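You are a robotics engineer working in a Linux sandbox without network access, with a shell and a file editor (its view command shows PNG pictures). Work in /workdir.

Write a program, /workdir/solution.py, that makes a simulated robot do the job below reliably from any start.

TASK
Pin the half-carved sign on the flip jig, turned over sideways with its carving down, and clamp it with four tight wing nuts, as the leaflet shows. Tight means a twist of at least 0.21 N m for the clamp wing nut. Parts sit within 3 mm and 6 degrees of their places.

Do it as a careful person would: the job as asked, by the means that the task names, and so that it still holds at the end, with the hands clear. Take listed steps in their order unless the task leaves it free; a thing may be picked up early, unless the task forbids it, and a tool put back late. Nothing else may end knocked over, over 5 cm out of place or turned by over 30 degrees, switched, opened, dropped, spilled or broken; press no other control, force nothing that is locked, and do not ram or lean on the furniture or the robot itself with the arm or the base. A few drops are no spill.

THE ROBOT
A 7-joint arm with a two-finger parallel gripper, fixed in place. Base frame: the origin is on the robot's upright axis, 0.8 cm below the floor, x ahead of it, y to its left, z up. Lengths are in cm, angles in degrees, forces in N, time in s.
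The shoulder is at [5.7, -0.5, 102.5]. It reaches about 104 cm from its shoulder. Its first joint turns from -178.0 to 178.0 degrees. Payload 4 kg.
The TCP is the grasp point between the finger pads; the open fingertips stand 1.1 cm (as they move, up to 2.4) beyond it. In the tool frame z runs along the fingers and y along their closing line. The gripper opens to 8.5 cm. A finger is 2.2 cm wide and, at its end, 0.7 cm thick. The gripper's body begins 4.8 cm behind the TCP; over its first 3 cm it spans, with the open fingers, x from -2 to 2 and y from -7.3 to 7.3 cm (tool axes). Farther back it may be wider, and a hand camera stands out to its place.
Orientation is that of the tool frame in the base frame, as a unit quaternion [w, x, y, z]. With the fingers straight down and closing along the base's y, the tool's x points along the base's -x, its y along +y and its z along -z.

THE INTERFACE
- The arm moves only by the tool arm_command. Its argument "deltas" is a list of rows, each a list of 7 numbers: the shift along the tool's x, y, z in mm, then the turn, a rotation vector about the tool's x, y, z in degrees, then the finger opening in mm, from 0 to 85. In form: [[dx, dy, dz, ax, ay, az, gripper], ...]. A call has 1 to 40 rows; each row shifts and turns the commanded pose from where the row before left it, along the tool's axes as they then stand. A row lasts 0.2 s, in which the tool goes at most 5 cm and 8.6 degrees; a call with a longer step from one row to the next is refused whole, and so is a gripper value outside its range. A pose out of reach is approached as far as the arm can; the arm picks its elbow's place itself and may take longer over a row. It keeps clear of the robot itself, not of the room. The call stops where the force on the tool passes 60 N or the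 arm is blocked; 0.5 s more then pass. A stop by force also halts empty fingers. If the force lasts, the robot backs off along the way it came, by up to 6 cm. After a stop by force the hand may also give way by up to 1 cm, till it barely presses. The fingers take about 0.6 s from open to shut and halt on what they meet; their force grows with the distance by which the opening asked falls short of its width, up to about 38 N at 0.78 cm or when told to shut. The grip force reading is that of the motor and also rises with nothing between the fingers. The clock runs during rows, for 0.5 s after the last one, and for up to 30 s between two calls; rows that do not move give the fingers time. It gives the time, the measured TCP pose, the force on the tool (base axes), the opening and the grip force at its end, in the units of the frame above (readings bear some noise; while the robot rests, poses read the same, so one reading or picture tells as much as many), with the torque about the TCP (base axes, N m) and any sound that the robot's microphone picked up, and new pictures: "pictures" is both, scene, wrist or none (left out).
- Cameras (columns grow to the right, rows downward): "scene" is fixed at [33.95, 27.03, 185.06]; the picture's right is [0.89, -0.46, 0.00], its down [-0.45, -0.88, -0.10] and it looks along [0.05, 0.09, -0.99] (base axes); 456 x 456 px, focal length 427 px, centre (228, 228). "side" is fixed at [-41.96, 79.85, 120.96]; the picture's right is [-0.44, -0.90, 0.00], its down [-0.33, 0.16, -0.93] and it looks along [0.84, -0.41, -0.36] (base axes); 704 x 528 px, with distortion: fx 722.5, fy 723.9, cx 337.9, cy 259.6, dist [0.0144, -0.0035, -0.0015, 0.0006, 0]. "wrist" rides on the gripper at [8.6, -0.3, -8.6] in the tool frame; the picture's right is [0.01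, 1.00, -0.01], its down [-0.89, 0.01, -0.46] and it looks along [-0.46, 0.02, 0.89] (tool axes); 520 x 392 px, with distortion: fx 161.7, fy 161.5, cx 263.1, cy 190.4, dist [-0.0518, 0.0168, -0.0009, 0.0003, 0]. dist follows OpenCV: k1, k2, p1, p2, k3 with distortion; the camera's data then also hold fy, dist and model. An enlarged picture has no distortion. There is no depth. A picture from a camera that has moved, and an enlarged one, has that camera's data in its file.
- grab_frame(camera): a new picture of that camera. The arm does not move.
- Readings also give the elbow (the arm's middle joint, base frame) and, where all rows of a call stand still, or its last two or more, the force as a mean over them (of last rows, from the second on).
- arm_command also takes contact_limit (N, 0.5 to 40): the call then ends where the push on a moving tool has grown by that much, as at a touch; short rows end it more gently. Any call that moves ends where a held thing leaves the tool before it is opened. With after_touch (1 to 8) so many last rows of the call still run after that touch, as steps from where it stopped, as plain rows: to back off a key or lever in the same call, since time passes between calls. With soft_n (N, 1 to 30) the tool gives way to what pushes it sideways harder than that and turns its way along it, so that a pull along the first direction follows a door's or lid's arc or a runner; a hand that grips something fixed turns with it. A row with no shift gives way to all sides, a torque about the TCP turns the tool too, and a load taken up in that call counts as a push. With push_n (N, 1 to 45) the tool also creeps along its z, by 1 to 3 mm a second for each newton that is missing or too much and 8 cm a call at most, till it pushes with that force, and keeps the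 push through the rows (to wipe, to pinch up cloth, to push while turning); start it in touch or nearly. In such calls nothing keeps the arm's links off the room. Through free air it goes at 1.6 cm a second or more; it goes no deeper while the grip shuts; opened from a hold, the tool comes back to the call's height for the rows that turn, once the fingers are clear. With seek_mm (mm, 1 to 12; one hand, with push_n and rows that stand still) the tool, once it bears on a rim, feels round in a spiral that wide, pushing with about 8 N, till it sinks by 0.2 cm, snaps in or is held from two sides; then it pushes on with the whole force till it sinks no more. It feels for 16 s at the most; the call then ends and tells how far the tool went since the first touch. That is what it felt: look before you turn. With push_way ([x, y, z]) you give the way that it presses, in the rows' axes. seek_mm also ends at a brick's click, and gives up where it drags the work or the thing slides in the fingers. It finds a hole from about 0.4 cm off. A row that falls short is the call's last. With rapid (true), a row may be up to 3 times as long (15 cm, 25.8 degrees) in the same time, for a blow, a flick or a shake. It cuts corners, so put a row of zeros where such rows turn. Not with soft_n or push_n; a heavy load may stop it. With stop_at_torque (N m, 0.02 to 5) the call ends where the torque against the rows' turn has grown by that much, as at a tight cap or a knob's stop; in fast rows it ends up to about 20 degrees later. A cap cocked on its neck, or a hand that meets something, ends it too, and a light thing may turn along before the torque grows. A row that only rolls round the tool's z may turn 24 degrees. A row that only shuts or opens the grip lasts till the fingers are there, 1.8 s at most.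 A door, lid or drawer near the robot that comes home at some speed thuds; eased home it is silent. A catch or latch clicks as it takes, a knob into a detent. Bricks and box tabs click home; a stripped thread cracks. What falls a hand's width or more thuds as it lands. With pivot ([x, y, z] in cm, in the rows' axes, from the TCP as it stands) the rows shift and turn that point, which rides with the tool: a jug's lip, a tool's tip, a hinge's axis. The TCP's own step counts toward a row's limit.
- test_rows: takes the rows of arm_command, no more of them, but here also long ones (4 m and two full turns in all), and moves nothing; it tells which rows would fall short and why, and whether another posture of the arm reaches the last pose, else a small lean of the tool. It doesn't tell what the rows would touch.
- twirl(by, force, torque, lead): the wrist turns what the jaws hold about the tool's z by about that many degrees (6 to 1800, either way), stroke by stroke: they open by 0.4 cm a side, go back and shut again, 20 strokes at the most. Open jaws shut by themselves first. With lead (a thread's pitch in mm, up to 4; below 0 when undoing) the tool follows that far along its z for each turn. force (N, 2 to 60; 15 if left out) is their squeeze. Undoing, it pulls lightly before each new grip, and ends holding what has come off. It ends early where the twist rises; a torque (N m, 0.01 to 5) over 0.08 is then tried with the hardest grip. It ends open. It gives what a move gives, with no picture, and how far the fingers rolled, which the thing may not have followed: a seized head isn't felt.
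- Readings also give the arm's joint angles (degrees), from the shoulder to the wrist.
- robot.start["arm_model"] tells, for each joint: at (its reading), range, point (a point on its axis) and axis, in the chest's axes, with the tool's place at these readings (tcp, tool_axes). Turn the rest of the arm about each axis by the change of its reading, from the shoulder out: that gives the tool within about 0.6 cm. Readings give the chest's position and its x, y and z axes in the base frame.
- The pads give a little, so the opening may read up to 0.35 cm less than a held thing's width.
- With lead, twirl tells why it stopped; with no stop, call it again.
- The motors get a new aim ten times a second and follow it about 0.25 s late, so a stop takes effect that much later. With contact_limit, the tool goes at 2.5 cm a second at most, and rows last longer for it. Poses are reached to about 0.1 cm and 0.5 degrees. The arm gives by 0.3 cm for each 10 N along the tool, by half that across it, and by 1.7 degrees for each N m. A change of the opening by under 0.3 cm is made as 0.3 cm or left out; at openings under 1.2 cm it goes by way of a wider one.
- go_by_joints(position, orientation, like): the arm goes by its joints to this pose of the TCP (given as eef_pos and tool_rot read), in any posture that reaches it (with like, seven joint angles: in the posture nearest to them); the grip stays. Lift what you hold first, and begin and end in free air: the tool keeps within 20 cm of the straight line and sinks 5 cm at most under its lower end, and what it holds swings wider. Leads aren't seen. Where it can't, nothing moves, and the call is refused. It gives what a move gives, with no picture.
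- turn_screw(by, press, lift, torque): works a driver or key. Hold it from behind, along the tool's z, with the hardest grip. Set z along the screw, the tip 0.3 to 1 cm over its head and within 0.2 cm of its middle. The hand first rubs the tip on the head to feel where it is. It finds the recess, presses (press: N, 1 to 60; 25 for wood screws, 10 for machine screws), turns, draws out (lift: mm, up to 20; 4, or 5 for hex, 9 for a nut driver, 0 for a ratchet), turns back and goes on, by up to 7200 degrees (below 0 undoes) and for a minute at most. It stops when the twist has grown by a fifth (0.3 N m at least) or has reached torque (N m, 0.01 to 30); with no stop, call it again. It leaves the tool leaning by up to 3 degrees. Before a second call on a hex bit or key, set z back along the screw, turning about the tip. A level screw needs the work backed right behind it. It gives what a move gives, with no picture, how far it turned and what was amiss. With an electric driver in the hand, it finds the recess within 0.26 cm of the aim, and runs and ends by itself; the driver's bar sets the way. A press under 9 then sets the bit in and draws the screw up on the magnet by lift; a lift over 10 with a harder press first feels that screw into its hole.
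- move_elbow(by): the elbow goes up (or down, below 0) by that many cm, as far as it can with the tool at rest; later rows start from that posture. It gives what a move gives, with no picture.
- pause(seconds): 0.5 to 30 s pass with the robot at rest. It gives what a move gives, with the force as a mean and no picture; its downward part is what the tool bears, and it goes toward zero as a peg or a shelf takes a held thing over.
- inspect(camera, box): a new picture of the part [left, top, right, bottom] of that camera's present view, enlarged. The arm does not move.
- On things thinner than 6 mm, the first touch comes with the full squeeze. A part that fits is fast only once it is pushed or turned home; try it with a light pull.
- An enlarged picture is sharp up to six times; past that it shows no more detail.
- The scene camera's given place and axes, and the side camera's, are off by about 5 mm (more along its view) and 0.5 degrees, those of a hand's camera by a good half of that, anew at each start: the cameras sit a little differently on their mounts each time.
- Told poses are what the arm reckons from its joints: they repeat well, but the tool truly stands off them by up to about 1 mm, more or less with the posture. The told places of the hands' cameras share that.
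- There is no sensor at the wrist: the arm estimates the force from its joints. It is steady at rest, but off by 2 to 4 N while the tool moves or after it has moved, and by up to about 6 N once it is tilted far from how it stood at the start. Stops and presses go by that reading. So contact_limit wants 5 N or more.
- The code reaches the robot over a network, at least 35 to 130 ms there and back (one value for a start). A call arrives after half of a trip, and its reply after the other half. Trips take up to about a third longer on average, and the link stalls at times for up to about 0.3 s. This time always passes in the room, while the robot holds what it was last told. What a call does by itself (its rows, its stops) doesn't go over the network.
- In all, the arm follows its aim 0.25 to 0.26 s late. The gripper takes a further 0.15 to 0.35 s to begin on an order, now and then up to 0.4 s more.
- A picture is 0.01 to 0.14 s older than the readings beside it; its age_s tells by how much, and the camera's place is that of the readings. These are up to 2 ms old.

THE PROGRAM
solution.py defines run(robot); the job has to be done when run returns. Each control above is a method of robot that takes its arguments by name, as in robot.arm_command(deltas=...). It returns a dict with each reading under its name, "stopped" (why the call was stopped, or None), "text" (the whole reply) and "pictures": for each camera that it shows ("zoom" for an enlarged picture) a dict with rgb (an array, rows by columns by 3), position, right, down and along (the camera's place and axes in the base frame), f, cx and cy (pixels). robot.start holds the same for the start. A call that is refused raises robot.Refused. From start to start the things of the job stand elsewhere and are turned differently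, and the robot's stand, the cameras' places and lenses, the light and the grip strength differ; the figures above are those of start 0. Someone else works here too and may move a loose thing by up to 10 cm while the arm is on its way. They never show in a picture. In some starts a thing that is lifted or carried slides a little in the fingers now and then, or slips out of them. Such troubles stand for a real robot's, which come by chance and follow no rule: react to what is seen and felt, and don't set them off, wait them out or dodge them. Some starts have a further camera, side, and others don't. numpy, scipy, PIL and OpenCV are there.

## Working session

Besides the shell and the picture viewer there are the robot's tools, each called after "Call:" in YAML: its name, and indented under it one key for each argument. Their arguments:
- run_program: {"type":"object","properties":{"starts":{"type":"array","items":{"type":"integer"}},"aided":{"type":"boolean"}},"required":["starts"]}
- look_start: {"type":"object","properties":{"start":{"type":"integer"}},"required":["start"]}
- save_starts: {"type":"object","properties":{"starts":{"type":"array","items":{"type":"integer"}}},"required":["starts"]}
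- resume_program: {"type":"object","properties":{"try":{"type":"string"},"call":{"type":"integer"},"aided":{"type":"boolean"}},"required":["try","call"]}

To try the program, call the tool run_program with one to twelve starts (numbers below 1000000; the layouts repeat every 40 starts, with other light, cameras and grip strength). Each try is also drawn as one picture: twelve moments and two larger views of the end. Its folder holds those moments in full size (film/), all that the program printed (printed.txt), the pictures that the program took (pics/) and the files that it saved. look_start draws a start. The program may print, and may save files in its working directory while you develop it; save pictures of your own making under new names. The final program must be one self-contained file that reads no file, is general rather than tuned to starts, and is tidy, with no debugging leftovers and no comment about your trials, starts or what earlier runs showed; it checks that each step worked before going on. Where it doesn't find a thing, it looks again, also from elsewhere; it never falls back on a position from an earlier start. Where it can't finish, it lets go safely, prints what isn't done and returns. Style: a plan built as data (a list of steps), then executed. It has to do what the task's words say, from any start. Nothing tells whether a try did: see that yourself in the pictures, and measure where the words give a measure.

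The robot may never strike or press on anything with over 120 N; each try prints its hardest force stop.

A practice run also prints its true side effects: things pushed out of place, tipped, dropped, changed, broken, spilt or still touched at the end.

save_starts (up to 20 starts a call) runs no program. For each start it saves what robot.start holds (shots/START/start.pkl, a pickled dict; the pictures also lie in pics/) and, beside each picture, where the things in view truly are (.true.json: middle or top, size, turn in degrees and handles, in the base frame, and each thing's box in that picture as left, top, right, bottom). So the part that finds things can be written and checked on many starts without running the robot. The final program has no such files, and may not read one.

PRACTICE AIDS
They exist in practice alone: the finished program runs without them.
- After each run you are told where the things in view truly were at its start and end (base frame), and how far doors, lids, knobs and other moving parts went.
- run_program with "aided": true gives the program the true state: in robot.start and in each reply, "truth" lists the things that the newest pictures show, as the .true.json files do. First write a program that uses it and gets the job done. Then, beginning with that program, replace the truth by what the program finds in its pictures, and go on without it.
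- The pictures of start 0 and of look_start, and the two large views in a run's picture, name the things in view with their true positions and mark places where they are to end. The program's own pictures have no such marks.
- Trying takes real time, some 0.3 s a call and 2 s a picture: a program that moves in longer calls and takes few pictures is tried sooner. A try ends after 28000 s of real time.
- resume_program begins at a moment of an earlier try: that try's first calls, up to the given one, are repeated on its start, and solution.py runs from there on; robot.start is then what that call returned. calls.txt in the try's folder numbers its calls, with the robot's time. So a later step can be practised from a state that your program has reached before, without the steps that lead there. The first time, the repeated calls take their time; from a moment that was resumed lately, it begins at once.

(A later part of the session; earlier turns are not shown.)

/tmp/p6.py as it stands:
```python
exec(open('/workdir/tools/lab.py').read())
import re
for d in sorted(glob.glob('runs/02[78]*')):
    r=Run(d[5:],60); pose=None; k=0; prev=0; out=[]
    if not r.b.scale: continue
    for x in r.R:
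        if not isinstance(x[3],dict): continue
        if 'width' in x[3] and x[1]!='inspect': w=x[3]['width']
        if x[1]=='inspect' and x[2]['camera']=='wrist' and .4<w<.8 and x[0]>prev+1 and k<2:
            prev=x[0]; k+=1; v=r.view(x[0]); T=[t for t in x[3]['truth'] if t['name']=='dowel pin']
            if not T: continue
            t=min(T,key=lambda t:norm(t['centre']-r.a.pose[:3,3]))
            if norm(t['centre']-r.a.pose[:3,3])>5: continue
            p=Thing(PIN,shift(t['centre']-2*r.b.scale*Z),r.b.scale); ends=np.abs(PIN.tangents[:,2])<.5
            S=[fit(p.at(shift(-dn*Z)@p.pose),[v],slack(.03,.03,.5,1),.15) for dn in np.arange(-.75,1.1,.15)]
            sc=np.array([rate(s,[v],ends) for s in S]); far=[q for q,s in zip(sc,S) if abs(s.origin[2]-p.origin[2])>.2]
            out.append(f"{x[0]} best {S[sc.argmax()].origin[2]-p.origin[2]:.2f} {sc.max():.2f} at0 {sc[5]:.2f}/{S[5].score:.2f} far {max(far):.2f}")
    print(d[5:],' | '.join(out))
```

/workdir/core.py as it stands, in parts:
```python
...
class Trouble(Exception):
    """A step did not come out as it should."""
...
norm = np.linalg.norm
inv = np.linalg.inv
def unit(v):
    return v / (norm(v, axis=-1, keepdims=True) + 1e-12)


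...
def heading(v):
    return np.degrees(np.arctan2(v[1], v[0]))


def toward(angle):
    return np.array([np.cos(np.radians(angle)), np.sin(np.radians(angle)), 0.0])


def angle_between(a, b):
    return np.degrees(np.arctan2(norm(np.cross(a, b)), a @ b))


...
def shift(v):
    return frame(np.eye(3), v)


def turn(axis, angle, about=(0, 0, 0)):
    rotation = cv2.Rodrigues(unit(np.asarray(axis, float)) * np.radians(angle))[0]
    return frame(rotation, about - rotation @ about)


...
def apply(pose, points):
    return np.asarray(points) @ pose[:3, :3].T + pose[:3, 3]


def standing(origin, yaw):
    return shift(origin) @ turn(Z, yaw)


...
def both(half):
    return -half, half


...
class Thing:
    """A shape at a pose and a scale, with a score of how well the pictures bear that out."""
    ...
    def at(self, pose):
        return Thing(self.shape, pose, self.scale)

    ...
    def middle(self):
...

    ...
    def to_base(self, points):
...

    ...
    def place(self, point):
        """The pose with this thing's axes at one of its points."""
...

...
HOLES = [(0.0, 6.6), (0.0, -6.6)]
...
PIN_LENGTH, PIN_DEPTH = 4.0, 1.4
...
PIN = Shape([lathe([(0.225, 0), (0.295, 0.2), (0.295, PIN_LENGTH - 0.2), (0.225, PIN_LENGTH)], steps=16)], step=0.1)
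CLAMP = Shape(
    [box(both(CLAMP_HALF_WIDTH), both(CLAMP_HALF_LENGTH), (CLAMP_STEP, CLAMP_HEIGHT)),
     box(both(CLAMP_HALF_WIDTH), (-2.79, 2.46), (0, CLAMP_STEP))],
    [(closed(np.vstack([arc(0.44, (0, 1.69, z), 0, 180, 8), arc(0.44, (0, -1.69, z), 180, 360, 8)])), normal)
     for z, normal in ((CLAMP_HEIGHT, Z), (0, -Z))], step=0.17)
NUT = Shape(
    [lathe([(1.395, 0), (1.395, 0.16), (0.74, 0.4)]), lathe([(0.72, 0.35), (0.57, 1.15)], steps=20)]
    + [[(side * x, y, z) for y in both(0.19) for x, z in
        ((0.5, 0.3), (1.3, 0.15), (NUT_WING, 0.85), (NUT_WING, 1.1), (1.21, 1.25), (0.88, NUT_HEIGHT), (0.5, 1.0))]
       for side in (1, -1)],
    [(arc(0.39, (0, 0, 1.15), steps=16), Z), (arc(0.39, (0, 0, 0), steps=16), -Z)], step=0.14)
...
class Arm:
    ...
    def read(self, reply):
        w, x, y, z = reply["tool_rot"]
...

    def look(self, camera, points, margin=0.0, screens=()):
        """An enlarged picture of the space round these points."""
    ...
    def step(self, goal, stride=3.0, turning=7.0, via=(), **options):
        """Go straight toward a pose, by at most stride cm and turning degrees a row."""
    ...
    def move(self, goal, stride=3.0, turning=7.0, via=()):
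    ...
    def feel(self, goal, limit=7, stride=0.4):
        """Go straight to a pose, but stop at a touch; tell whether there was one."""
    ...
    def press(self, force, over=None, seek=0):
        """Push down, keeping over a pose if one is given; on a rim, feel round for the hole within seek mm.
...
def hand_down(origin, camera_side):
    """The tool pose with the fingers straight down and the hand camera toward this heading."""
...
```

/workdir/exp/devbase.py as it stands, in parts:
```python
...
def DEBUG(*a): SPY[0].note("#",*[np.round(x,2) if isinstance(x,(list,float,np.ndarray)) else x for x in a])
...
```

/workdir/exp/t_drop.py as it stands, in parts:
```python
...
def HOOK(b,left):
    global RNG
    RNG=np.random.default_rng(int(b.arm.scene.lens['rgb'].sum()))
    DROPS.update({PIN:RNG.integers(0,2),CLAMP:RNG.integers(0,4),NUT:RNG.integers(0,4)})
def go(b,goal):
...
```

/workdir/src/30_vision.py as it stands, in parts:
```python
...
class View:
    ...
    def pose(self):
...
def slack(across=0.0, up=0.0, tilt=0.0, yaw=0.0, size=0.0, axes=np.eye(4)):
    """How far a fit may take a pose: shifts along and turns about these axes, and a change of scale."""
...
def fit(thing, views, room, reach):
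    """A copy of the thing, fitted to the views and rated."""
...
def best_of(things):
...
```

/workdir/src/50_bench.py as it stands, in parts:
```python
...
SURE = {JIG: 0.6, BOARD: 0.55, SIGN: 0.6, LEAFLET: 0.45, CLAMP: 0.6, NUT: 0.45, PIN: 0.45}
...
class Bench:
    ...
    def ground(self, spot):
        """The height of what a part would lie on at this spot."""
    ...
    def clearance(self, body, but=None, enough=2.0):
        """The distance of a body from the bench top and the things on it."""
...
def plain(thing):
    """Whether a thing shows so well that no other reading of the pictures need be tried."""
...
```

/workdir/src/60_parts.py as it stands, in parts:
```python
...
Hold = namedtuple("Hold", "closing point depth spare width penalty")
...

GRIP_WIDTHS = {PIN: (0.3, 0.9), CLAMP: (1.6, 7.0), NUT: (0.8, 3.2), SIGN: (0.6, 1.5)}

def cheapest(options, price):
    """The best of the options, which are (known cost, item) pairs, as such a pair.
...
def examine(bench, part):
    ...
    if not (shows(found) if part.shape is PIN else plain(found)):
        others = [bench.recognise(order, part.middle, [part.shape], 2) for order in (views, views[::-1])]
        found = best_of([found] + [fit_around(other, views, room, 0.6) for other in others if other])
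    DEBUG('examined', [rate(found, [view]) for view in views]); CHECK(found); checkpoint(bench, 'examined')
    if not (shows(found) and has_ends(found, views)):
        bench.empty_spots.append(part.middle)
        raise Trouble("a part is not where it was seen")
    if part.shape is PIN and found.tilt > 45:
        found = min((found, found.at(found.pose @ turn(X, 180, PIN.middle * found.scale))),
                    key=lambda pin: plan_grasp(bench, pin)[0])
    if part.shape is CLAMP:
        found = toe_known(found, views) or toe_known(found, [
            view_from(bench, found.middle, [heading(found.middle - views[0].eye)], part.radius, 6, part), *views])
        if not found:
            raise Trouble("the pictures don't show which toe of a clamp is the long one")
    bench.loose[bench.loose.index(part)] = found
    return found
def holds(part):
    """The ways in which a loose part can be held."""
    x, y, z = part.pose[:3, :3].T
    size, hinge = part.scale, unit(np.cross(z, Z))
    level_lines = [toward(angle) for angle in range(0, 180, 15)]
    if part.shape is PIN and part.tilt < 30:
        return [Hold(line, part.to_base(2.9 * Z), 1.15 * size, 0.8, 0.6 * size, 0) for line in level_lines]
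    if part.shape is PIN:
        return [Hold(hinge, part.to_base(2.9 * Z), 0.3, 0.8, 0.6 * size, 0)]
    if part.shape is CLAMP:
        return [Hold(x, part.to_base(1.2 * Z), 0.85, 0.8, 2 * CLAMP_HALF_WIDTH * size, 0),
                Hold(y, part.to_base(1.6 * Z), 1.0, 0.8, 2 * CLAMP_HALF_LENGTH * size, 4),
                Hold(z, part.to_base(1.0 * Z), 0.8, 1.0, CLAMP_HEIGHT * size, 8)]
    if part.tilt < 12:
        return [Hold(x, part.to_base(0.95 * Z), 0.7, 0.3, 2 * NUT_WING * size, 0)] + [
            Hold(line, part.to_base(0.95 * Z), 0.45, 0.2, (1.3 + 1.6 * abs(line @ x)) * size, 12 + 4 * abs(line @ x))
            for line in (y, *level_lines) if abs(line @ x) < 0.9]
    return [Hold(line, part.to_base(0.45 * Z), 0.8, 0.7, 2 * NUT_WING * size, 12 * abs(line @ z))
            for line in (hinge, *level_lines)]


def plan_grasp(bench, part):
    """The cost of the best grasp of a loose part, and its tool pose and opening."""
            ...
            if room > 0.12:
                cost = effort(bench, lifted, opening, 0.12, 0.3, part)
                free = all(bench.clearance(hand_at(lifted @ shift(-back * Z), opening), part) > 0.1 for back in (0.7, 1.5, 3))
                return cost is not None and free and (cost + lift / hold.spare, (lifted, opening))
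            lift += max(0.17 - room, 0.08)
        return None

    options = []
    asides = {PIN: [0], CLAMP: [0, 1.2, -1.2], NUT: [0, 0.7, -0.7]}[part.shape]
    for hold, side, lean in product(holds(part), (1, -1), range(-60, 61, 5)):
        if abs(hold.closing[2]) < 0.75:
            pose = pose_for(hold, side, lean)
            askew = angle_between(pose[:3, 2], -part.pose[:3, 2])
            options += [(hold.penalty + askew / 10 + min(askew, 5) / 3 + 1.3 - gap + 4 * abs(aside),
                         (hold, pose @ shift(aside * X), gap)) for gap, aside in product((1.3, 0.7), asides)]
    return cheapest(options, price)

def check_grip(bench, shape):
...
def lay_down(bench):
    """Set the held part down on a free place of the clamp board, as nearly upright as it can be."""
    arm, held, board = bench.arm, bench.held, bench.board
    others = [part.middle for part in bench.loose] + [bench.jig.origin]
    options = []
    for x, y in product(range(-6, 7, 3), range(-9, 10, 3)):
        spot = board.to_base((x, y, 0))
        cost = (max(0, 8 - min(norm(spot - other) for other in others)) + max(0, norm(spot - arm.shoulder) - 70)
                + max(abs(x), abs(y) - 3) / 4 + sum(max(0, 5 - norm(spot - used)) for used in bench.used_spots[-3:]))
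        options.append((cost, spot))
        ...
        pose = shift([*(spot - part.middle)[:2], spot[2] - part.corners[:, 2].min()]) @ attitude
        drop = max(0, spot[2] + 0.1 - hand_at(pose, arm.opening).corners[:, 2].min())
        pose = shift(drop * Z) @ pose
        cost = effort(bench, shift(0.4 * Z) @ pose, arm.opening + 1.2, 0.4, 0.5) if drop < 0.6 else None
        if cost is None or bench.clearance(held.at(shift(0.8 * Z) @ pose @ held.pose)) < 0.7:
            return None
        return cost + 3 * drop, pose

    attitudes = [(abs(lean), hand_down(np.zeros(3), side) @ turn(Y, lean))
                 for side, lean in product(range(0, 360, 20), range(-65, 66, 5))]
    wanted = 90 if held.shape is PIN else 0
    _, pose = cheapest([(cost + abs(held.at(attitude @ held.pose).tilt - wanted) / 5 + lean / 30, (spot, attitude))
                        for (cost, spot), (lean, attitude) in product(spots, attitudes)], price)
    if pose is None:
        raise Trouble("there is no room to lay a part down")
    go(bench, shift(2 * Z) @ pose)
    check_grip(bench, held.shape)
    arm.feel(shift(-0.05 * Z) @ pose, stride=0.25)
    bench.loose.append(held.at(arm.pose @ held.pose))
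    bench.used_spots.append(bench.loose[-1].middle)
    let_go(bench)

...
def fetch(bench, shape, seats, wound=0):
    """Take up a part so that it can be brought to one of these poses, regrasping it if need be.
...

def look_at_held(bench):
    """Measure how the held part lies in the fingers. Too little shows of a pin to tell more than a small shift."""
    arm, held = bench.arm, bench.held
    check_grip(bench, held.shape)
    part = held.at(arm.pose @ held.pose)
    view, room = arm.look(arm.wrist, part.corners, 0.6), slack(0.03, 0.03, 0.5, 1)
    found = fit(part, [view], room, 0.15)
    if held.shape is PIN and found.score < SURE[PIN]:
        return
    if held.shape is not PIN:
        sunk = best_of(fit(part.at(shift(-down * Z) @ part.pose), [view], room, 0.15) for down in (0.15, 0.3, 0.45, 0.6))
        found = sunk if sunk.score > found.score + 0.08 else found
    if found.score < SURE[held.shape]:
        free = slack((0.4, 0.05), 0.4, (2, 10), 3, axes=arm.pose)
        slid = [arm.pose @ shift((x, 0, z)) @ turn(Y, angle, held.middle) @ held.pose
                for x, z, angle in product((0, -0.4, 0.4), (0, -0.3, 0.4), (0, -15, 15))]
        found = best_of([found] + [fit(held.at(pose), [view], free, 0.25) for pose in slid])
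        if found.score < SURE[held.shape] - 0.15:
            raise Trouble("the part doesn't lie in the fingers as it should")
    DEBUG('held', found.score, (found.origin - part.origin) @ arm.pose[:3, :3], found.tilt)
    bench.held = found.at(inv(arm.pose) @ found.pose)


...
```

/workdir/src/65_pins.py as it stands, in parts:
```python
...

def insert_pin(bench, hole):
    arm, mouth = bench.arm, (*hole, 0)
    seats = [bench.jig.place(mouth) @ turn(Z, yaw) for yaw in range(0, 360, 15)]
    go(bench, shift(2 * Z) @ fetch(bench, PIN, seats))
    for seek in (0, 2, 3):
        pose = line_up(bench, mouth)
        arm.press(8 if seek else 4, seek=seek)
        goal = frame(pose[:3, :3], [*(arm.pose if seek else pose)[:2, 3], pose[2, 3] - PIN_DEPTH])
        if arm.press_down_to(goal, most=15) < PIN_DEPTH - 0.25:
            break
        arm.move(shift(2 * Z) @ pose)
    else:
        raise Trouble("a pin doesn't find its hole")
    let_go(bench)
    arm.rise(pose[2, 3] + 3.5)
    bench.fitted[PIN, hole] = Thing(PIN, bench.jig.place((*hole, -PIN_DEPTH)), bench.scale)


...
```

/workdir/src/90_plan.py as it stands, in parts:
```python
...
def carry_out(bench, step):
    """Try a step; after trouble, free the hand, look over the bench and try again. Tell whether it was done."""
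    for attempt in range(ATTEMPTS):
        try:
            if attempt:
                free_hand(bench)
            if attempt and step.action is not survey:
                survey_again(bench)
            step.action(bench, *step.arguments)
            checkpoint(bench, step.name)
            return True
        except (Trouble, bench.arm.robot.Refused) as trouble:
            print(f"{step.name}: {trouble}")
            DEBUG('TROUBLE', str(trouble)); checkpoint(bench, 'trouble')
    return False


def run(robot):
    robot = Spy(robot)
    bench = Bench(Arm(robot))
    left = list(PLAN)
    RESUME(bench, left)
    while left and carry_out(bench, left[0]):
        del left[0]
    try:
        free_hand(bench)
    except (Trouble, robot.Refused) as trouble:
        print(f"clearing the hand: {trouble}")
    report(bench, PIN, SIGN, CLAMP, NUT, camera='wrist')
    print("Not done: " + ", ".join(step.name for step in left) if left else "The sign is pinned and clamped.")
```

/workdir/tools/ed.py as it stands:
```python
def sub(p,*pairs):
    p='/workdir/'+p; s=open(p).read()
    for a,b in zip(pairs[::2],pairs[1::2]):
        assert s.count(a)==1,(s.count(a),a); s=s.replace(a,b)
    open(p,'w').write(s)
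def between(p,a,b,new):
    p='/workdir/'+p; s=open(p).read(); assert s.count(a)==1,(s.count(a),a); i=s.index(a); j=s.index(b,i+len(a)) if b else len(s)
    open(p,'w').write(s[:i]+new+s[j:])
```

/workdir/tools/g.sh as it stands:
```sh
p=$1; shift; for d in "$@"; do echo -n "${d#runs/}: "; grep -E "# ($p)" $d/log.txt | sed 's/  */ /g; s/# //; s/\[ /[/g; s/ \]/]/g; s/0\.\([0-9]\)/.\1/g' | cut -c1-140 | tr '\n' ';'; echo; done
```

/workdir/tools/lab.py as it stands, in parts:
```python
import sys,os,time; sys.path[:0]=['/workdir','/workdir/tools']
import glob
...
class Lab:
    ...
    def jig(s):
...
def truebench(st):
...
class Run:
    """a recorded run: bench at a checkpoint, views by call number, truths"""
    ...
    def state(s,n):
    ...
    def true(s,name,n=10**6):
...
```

```bash
cd /workdir && sed -i 's/\[v\],slack(.03,.03,.5,1),.15) for dn/[v],slack((.03,0),.1,(0,.5),axes=turn(Z,heading(r.a.pose[:3,1]))),.15) for dn/; s/sc=np.array(\[rate(s,\[v\],ends) for s in S\])/sc=np.array([s.score for s in S])/' /tmp/p6.py && python3 /tmp/p6.py | sed 's/ at0 [0-9./]*//g'
```

```text
027_start1 162 best 0.08 0.79 far 0.62 | 173 best 0.07 0.79 far 0.62
027_start10 74 best 0.12 0.80 far 0.64 | 113 best 0.12 0.73 far 0.63
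027_start3 93 best 0.00 0.63 far 0.54 | 142 best -0.03 0.67 far 0.63
027_start4 74 best 0.10 0.74 far 0.31 | 114 best 0.01 0.74 far 0.61
027_start44 63 best 0.05 0.76 far 0.53 | 107 best -0.06 0.71 far 0.53
027_start47 80 best 0.08 0.72 far 0.64 | 117 best 0.04 0.67 far 0.49
027_start50 64 best 0.04 0.73 far 0.55 | 107 best 0.04 0.67 far 0.58
027_start52 72 best 0.06 0.59 far 0.52 | 92 best -0.75 0.64 far 0.64
027_start56 62 best 0.11 0.55 far 0.52 | 101 best 0.08 0.72 far 0.63
027_start7 71 best 0.12 0.54 far 0.44 | 113 best 0.82 0.61 far 0.61
027_start9 77 best 0.05 0.79 far 0.64 | 96 best 0.56 0.38 far 0.38
028_start1 117 best -0.02 0.60 far 0.43
028_start11 74 best -0.09 0.78 far 0.60 | 85 best -0.01 0.77 far 0.59
028_start14 60 best -0.16 0.59 far 0.52 | 282 best 0.32 0.55 far 0.55
028_start15 63 best 0.00 0.79 far 0.64
028_start19 72 best 0.09 0.63 far 0.60 | 167 best 0.02 0.65 far 0.57
028_start4 155 best 0.05 0.76 far 0.34 | 317 best 0.28 0.79 far 0.79
028_start47 73 best -0.02 0.74 far 0.66 | 261 best -0.05 0.75 far 0.61
028_start5 163 best -0.02 0.71 far 0.58
028_start50 147 best 0.19 0.81 far 0.57
028_start52 72 best 0.48 0.51 far 0.51
028_start8 120 best 0.45 0.54 far 0.54 | 130 best -0.06 0.76 far 0.61
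028_start9 124 best 0.01 0.72 far 0.61 | 172 best -0.02 0.74 far 0.62
```

```bash
cd /workdir && cat > /tmp/e5.py <<'E'
import sys; sys.path.append('/workdir/tools')
from ed import sub,between
sub('src/65_pins.py','def insert_pin(bench, hole):','''def gauge_pin(bench, pose):
    """Touch the jig with the held pin beside its hole, to learn how far the pin has slid in the fingers."""
    arm = bench.arm
    beside = shift(unit(bench.jig.origin - apply(pose, bench.held.origin))) @ pose
    arm.move(shift(2 * Z) @ beside, via=[shift(2 * Z) @ pose])
    arm.feel(shift(-0.5 * Z) @ beside, stride=0.2)
    arm.press(4)
    slid = arm.pose[2, 3] - pose[2, 3]
    DEBUG('slid', slid)
    bench.held.pose = inv(arm.pose) @ shift(-slid * Z) @ arm.pose @ bench.held.pose
    arm.move(shift((slid + 2) * Z) @ pose, via=[shift(2 * Z) @ arm.aim])


def insert_pin(bench, hole):''','''        arm.move(shift(2 * Z) @ pose)
    else:''','''        gauge_pin(bench, pose)
    else:''')
between('src/60_parts.py','def look_at_held(bench):','    if found.score < SURE[held.shape]:\n        free','''def look_at_held(bench):
    """Measure how the held part lies in the fingers. Of a pin, only its place along the closing line can be told."""
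    arm, held = bench.arm, bench.held
    check_grip(bench, held.shape)
    part = held.at(arm.pose @ held.pose)
    view, room = arm.look(arm.wrist, part.corners, 0.6), slack(0.03, 0.03, 0.5, 1)
    if held.shape is PIN:
        found = fit(part, [view], slack((0.03, 0), 0, (0, 0.5), axes=turn(Z, heading(arm.pose[:3, 1]))), 0.15)
        if not plain(found):
            return
    else:
        found = fit(part, [view], room, 0.15)
        sunk = best_of(fit(part.at(shift(-0.15 * k * Z) @ part.pose), [view], room, 0.15) for k in range(1, 7))
        found = sunk if sunk.score > found.score + 0.08 else found
''')
E
python3 /tmp/e5.py; bash tools/g.sh "TROUBLE|DROP|examined|STATE (put|turn|screw)" runs/028_start{14,4} | cut -c1-1300; grep -A1 "# examined" runs/028_start14/log.txt | grep "CHECK pin"| cut -c1-80;  grep -B12 "no room to grasp" runs/028_start4/log.txt | grep "#"
```

```text
028_start14: [49] examined [.86 .71];[83] STATE put in pin 1;[90] examined [.86 .65];[101] DROP dowel pin [48.55 27.58 91.13];[101] TROUBLE injected drop;[141] examined [.68 .58];[160] examined [.54 .64];[179] examined [.52 .69];[198] examined [.42 .66];[217] examined [.51 .69];[231] TROUBLE a part could not be got into a good grip;[268] examined [.55 .66];[320] STATE put in pin 2;[390] STATE turn the sign over onto the pins;[397] examined [.94 .95];[419] STATE put on clamp 1;[424] examined [.94 .95];[446] STATE put on clamp 2;[453] examined [.91 .96];[465] DROP toe clamp [76.45 7.49 9.73];[465] TROUBLE injected drop;[489] examined [.87 .92];[513] STATE put on clamp 3;[520] examined [.94 .93];[538] examined [.94 .9];[566] STATE put on clamp 4;[573] examined [.8 .75];[662] STATE screw down nut 1;[669] examined [.77 .74];[746] STATE screw down nut 2;[754] examined [.76 .78];[765] DROP clamp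 wing nut [53.84 11.46 91.11];[765] TROUBLE injected drop;[788] examined [.77 .78];[876] STATE screw down nut 3;[883] examined [.78 .77];[976] STATE screw down nut 4;
028_start4: [66] examined [.9 .7];[77] DROP dowel pin [46.66 23.07 91.38];[77] TROUBLE injected drop;[144] examined [.89 .7];[178] STATE put in pin 1;[185] examined [.72 .73];[209] examined [.65 .71];[209] TROUBLE there is no room to grasp a part;[261] examined [.62 .59];[280] examined [.56 .58];[299] examined [.58 .58];[360] STATE put in pin 2;[406] STATE turn the sign over onto the pins;[413] examined [.77 .79];[435] examined [.87 .92];[456] STATE put on clamp 1;[463] examined [.94 .93];[486] STATE put on clamp 2;[493] examined [.87 .87];[504] DROP toe clamp [49.1 3.14 91.35];[504] TROUBLE injected drop;[552] examined [.92 .93];[575] STATE put on clamp 3;[582] examined [.88 .89];[604] examined [.92 .95];[625] STATE put on clamp 4;[632] examined [.69 .75];[703] STATE screw down nut 1;[710] examined [.68 .78];[720] DROP clamp wing nut [53.6 3.44 84.06];[720] TROUBLE injected drop;[778] examined [.72 .78];[847] STATE screw down nut 2;[854] examined [.82 0.];[854] TROUBLE a part is not where it was seen;[914] examined [.72 .73];[984] STATE screw down nut 3;[991] examined [.77 .69];[1015] examined [.73 .75];[1086] STATE screw down nut 4;
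[49] # CHECK pin sc=0.80 tilt=0.4/0 ERR [ 0.01 -0.01 -0.01] -107
[90] # CHECK pin sc=0.77 tilt=0.3/0 ERR [0.05 0.   0.03] -171
[141] # CHECK pin sc=0.64 tilt=95.4/90 ERR [ 0.01  0.02 -0.28] -0
[160] # CHECK pin sc=0.60 tilt=90.1/90 ERR [ 0.03 -0.07 -0.09] -1
[179] # CHECK pin sc=0.61 tilt=89.8/90 ERR [ 0.08 -0.01 -0.15] 0
[198] # CHECK pin sc=0.54 tilt=88.9/90 ERR [ 0.13 -0.13 -0.29] -2
[217] # CHECK pin sc=0.60 tilt=89.9/90 ERR [ 0.06 -0.07 -0.12] 0
[268] # CHECK pin sc=0.61 tilt=87.2/90 ERR [-0.05 -0.02 -0.13] 2
[209] # examined [0.65 0.71]
[209] # CHECK pin sc=0.70 tilt=90.4/90 ERR [-2.48 -5.26 -0.11] 54
[209] # STATE examined
[209] # TROUBLE there is no room to grasp a part
```

```bash
cd /workdir && cat > /tmp/p7.py <<'E'
exec(open('/workdir/tools/lab.py').read())
for name,ns in (('028_start14',(141,160,179,198,217,268)),('028_start4',(185,209,261,280,299)),('028_start47',(150,170,190,210,250))):
  r=Run(name)
  for n in ns:
    b=r.state(n); P=[p for p in b.loose if p.shape is PIN]
    if not P: continue
    p=P[0]; c,plan=plan_grasp(b,p)
    print(name,n,p.middle.round(1),'h %.2f'%(p.middle[2]-b.ground(p.middle)),'tilt %.0f dir %.0f'%(p.tilt,heading(p.pose[:3,2])),'cost %.1f'%c, plan and 'askew %.0f'%angle_between(plan[0][:3,2],-p.pose[:3,2]),'near',sorted(round(float(norm(o.middle-p.middle)),1) for o in b.loose if o is not p)[:3], 'true',[t['centre'] for t in r.true('dowel pin',n)])
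E
python3 /tmp/p7.py
```

```text
028_start14 141 [46.4 25.6 74.8] h 0.14 tilt 95 dir -74 cost 11.6 askew 75 near [12.3, 16.4, 17.4] true [[46.4, 25.5, 75.0], [56.1, 34.6, 81.3]]
028_start14 160 [58.3  3.9 76.7] h 0.27 tilt 90 dir 0 cost 10.2 askew 65 near [8.2, 8.5, 8.6] true [[58.3, 4.0, 76.8], [56.1, 34.6, 81.3]]
028_start14 179 [56.  17.9 76.8] h 0.36 tilt 90 dir 20 cost 10.1 askew 65 near [7.3, 8.2, 8.8] true [[56.0, 17.9, 76.8], [56.1, 34.6, 81.3]]
028_start14 198 [63.5  7.7 76.8] h 0.34 tilt 90 dir -180 cost 9.6 askew 50 near [6.3, 7.8, 10.4] true [[63.4, 7.8, 76.8], [56.1, 34.6, 81.3]]
028_start14 217 [71.1 13.2 76.7] h 0.28 tilt 89 dir -160 cost 10.5 askew 69 near [7.3, 9.1, 11.8] true [[71.0, 13.2, 76.8], [56.1, 34.6, 81.3]]
028_start14 268 [58.1  4.1 77. ] h 0.52 tilt 84 dir -38 cost 8.4 askew 49 near [8.3, 8.5, 8.9] true [[58.3, 4.1, 76.8], [56.1, 34.6, 81.3]]
028_start4 185 [43.4 20.5 75.2] h -1.56 tilt 91 dir 34 cost inf None near [3.7, 13.0, 20.1] true [[46.8, 23.1, 78.9], [47.1, 42.6, 81.6]]
028_start4 209 [43.6 20.8 75.2] h -1.53 tilt 90 dir 34 cost inf None near [12.6, 13.5, 20.2] true [[46.1, 26.1, 75.3], [47.1, 42.6, 81.6]]
028_start4 261 [46.1 26.  75.2] h 0.31 tilt 90 dir -19 cost 12.9 askew 90 near [7.3, 15.2, 18.0] true [[46.1, 26.1, 75.3], [47.1, 42.6, 81.6]]
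028_start4 280 [48.8 15.4 77. ] h 0.32 tilt 90 dir 20 cost 9.2 askew 55 near [8.5, 13.0, 14.7] true [[48.8, 15.5, 77.1], [47.1, 42.6, 81.6]]
028_start4 299 [55.  23.5 77.1] h 0.33 tilt 90 dir -160 cost 10.3 askew 50 near [7.8, 7.8, 9.1] true [[55.0, 23.6, 77.1], [47.1, 42.6, 81.6]]
028_start47 150 [61.2 -6.1 75.8] h 0.75 tilt 0 dir -77 cost 0.2 askew 0 near [5.2, 7.5, 12.5] true [[54.7, 32.7, 79.3], [59.3, -6.1, 75.3]]
028_start47 170 [61.2 -6.1 75.8] h 0.75 tilt 0 dir -77 cost 0.2 askew 0 near [5.2, 7.5, 12.5] true [[54.7, 32.7, 79.3], [59.3, -6.1, 75.3]]
028_start47 190 [57.   1.2 75.8] h 0.75 tilt 0 dir -39 cost 0.1 askew 0 near [4.7, 11.6, 14.3] true [[54.7, 32.7, 79.3], [59.3, -6.1, 75.3]]
028_start47 210 [57.   1.2 75.8] h 0.75 tilt 0 dir -39 cost 0.1 askew 0 near [4.7, 11.6, 14.3] true [[54.7, 32.7, 79.3], [59.3, -6.1, 75.3]]
028_start47 250 [59.4 -6.  75.4] h 0.32 tilt 89 dir 59 cost 9.3 askew 54 near [4.5, 11.9, 13.9] true [[54.7, 32.7, 79.3], [59.3, -6.1, 75.3]]
```

```bash
cd /workdir && cat > /tmp/e6.py <<'E'
import sys; sys.path.append('/workdir/tools')
from ed import sub,between
sub('src/60_parts.py','return [Hold(hinge, part.to_base(2.9 * Z), 0.3, 0.8, 0.6 * size, 0)]','return [Hold(hinge, part.to_base(2.6 * Z), 0.3, 1.0, 0.6 * size, 0)]',
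'''    attitudes = [(abs(lean), hand_down(np.zeros(3), side) @ turn(Y, lean))
                 for side, lean in product(range(0, 360, 20), range(-65, 66, 5))]
    wanted = 90 if held.shape is PIN else 0
    _, pose = cheapest([(cost + abs(held.at(attitude @ held.pose).tilt - wanted) / 5 + lean / 30, (spot, attitude))
                        for (cost, spot), (lean, attitude) in product(spots, attitudes)], price)
''','''    def unhandy(attitude):
        """A pin is best left level and across the arm, any other part upright."""
        part, outward = held.at(attitude @ held.pose), toward(heading(board.origin - arm.shoulder))
        lie = abs(part.tilt - 90) / 5 + 3 * abs(part.pose[:3, 2] @ outward) if held.shape is PIN else part.tilt / 5
        return lie + angle_between(attitude[:3, 2], -Z) / 30

    attitudes = [hand_down(np.zeros(3), side) @ turn(Y, lean) for side, lean in product(range(0, 360, 20), range(-65, 66, 5))]
    _, pose = cheapest([(cost + unhandy(attitude), (spot, attitude))
                        for (cost, spot), attitude in product(spots, attitudes)], price)
''','"""Set the held part down on a free place of the clamp board, as nearly upright as it can be."""','"""Set the held part down on a free place of the clamp board."""',
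'''        found = min((found, found.at(''','''        found = min((found, found.at(''')
E
python3 /tmp/e6.py; ls shots | head -50 | tr '\n' ' '; cat > /tmp/p8.py <<'E'
exec(open('/workdir/tools/lab.py').read())
rng=np.random.default_rng(1)
def go(b,g): b.arm.pose=g
def check_grip(*a): pass
def let_go(b): b.held=None
def pick(b,p):
    q=min((p,p.at(p.pose@turn(X,180,PIN.middle*p.scale))),key=lambda x:(b.loose.__setitem__(-1,x),plan_grasp(b,x)[0])[1]); b.loose[-1]=q
    _,plan=plan_grasp(b,q)
    if plan is None: raise Trouble('no grasp')
    b.held=q.at(inv(plan[0])@q.pose); b.loose.remove(q); b.arm.opening=.6; L.append(round(180-b.held.tilt))
for st in range(0,20,2):
    out=[]
    for k in range(4):
        b=truebench(st); b.arm.feel=lambda g,**k:setattr(b.arm,'pose',g)
        if not b.board: break
        while 1:
            s=b.jig.origin+(b.board.origin-b.jig.origin)*rng.uniform(0,1)+rng.normal(0,5,3); s[2]=b.ground(s)+.3*b.scale
            p=Thing(PIN,standing(s,rng.uniform(0,360))@turn(X,90)@shift(-2*Z*b.scale),b.scale)
            if b.clearance(p.at(shift(.1*Z)@p.pose))>.03: break
        b.loose.append(p); h=HOLES[k%2]; L=[]
        if k%2: b.fitted[PIN,HOLES[0]]=Thing(PIN,b.jig.place((*HOLES[0],-PIN_DEPTH)),b.scale)
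        try: fetch(b,PIN,[b.jig.place((*h,0))@turn(Z,y) for y in range(0,360,15)])
        except Trouble as e: L.append(str(e)[:12])
        except Exception as e: L.append('other part')
        out.append(L)
    print(st,out)
E
time python3 /tmp/p8.py
```

```text
0 1 10 11 12 13 14 15 16 17 18 19 2 3 4 40 41 42 43 44 45 46 47 48 49 5 50 51 52 53 54 55 56 57 58 59 6 7 8 9 0 [[40], [30], [65, 40], [70, 40]]
2 []
4 [[50], [30], [30], [55]]
6 [[55], [35], [50], ['no grasp']]
8 [[35], [50], [40], [40]]
10 []
12 [[45], [0, 'other part'], [30], [40]]
14 [[30], [30], [35], [50]]
16 [[40], [55], [35], [55]]
18 [[40], [50], [30], [40]]
real	0m30.365s
user	0m29.777s
sys	0m0.100s
```

```bash
cd /workdir && cat > /tmp/e7.py <<'E'
import sys; sys.path.append('/workdir/tools')
from ed import sub,between
sub('src/60_parts.py','''        return [Hold(hinge, part.to_base(2.6 * Z), 0.3, 1.0, 0.6 * size, 0)]''','''        return [Hold(hinge, part.to_base(2.6 * Z), 0.3, 1.0, 0.6 * size, 0),
                Hold(z, part.middle, 0.3, 0.3, PIN_LENGTH * size, 10)]''','PIN: (0.3, 0.9)','PIN: (0.3, 4.2)',
'''    asides = {PIN: [0], CLAMP: [0, 1.2, -1.2], NUT: [0, 0.7, -0.7]}[part.shape]''','''    asides = 0, *both({PIN: 0.9, CLAMP: 1.2, NUT: 0.7}[part.shape])''')
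sub('src/90_plan.py','''        except (Trouble, bench.arm.robot.Refused) as trouble:
            print(f"{step.name}: {trouble}")
            DEBUG('TROUBLE', str(trouble))''','''        except Exception as trouble:
            print(f"{step.name}: {trouble}")
            DEBUG('TROUBLE', str(trouble) if isinstance(trouble, Trouble) else 'CRASH ' + __import__('traceback').format_exc())''',
'except (Trouble, robot.Refused) as trouble','except Exception as trouble')
sub('exp/t_drop.py','CLAMP:RNG.integers(0,4),NUT:RNG.integers(0,4)','CLAMP:RNG.integers(0,12),NUT:RNG.integers(0,12)')
E
python3 /tmp/e7.py; python3 build.py exp/devbase.py exp/t_drop.py; python3 -c "import solution"
```

```text
(no output)
```

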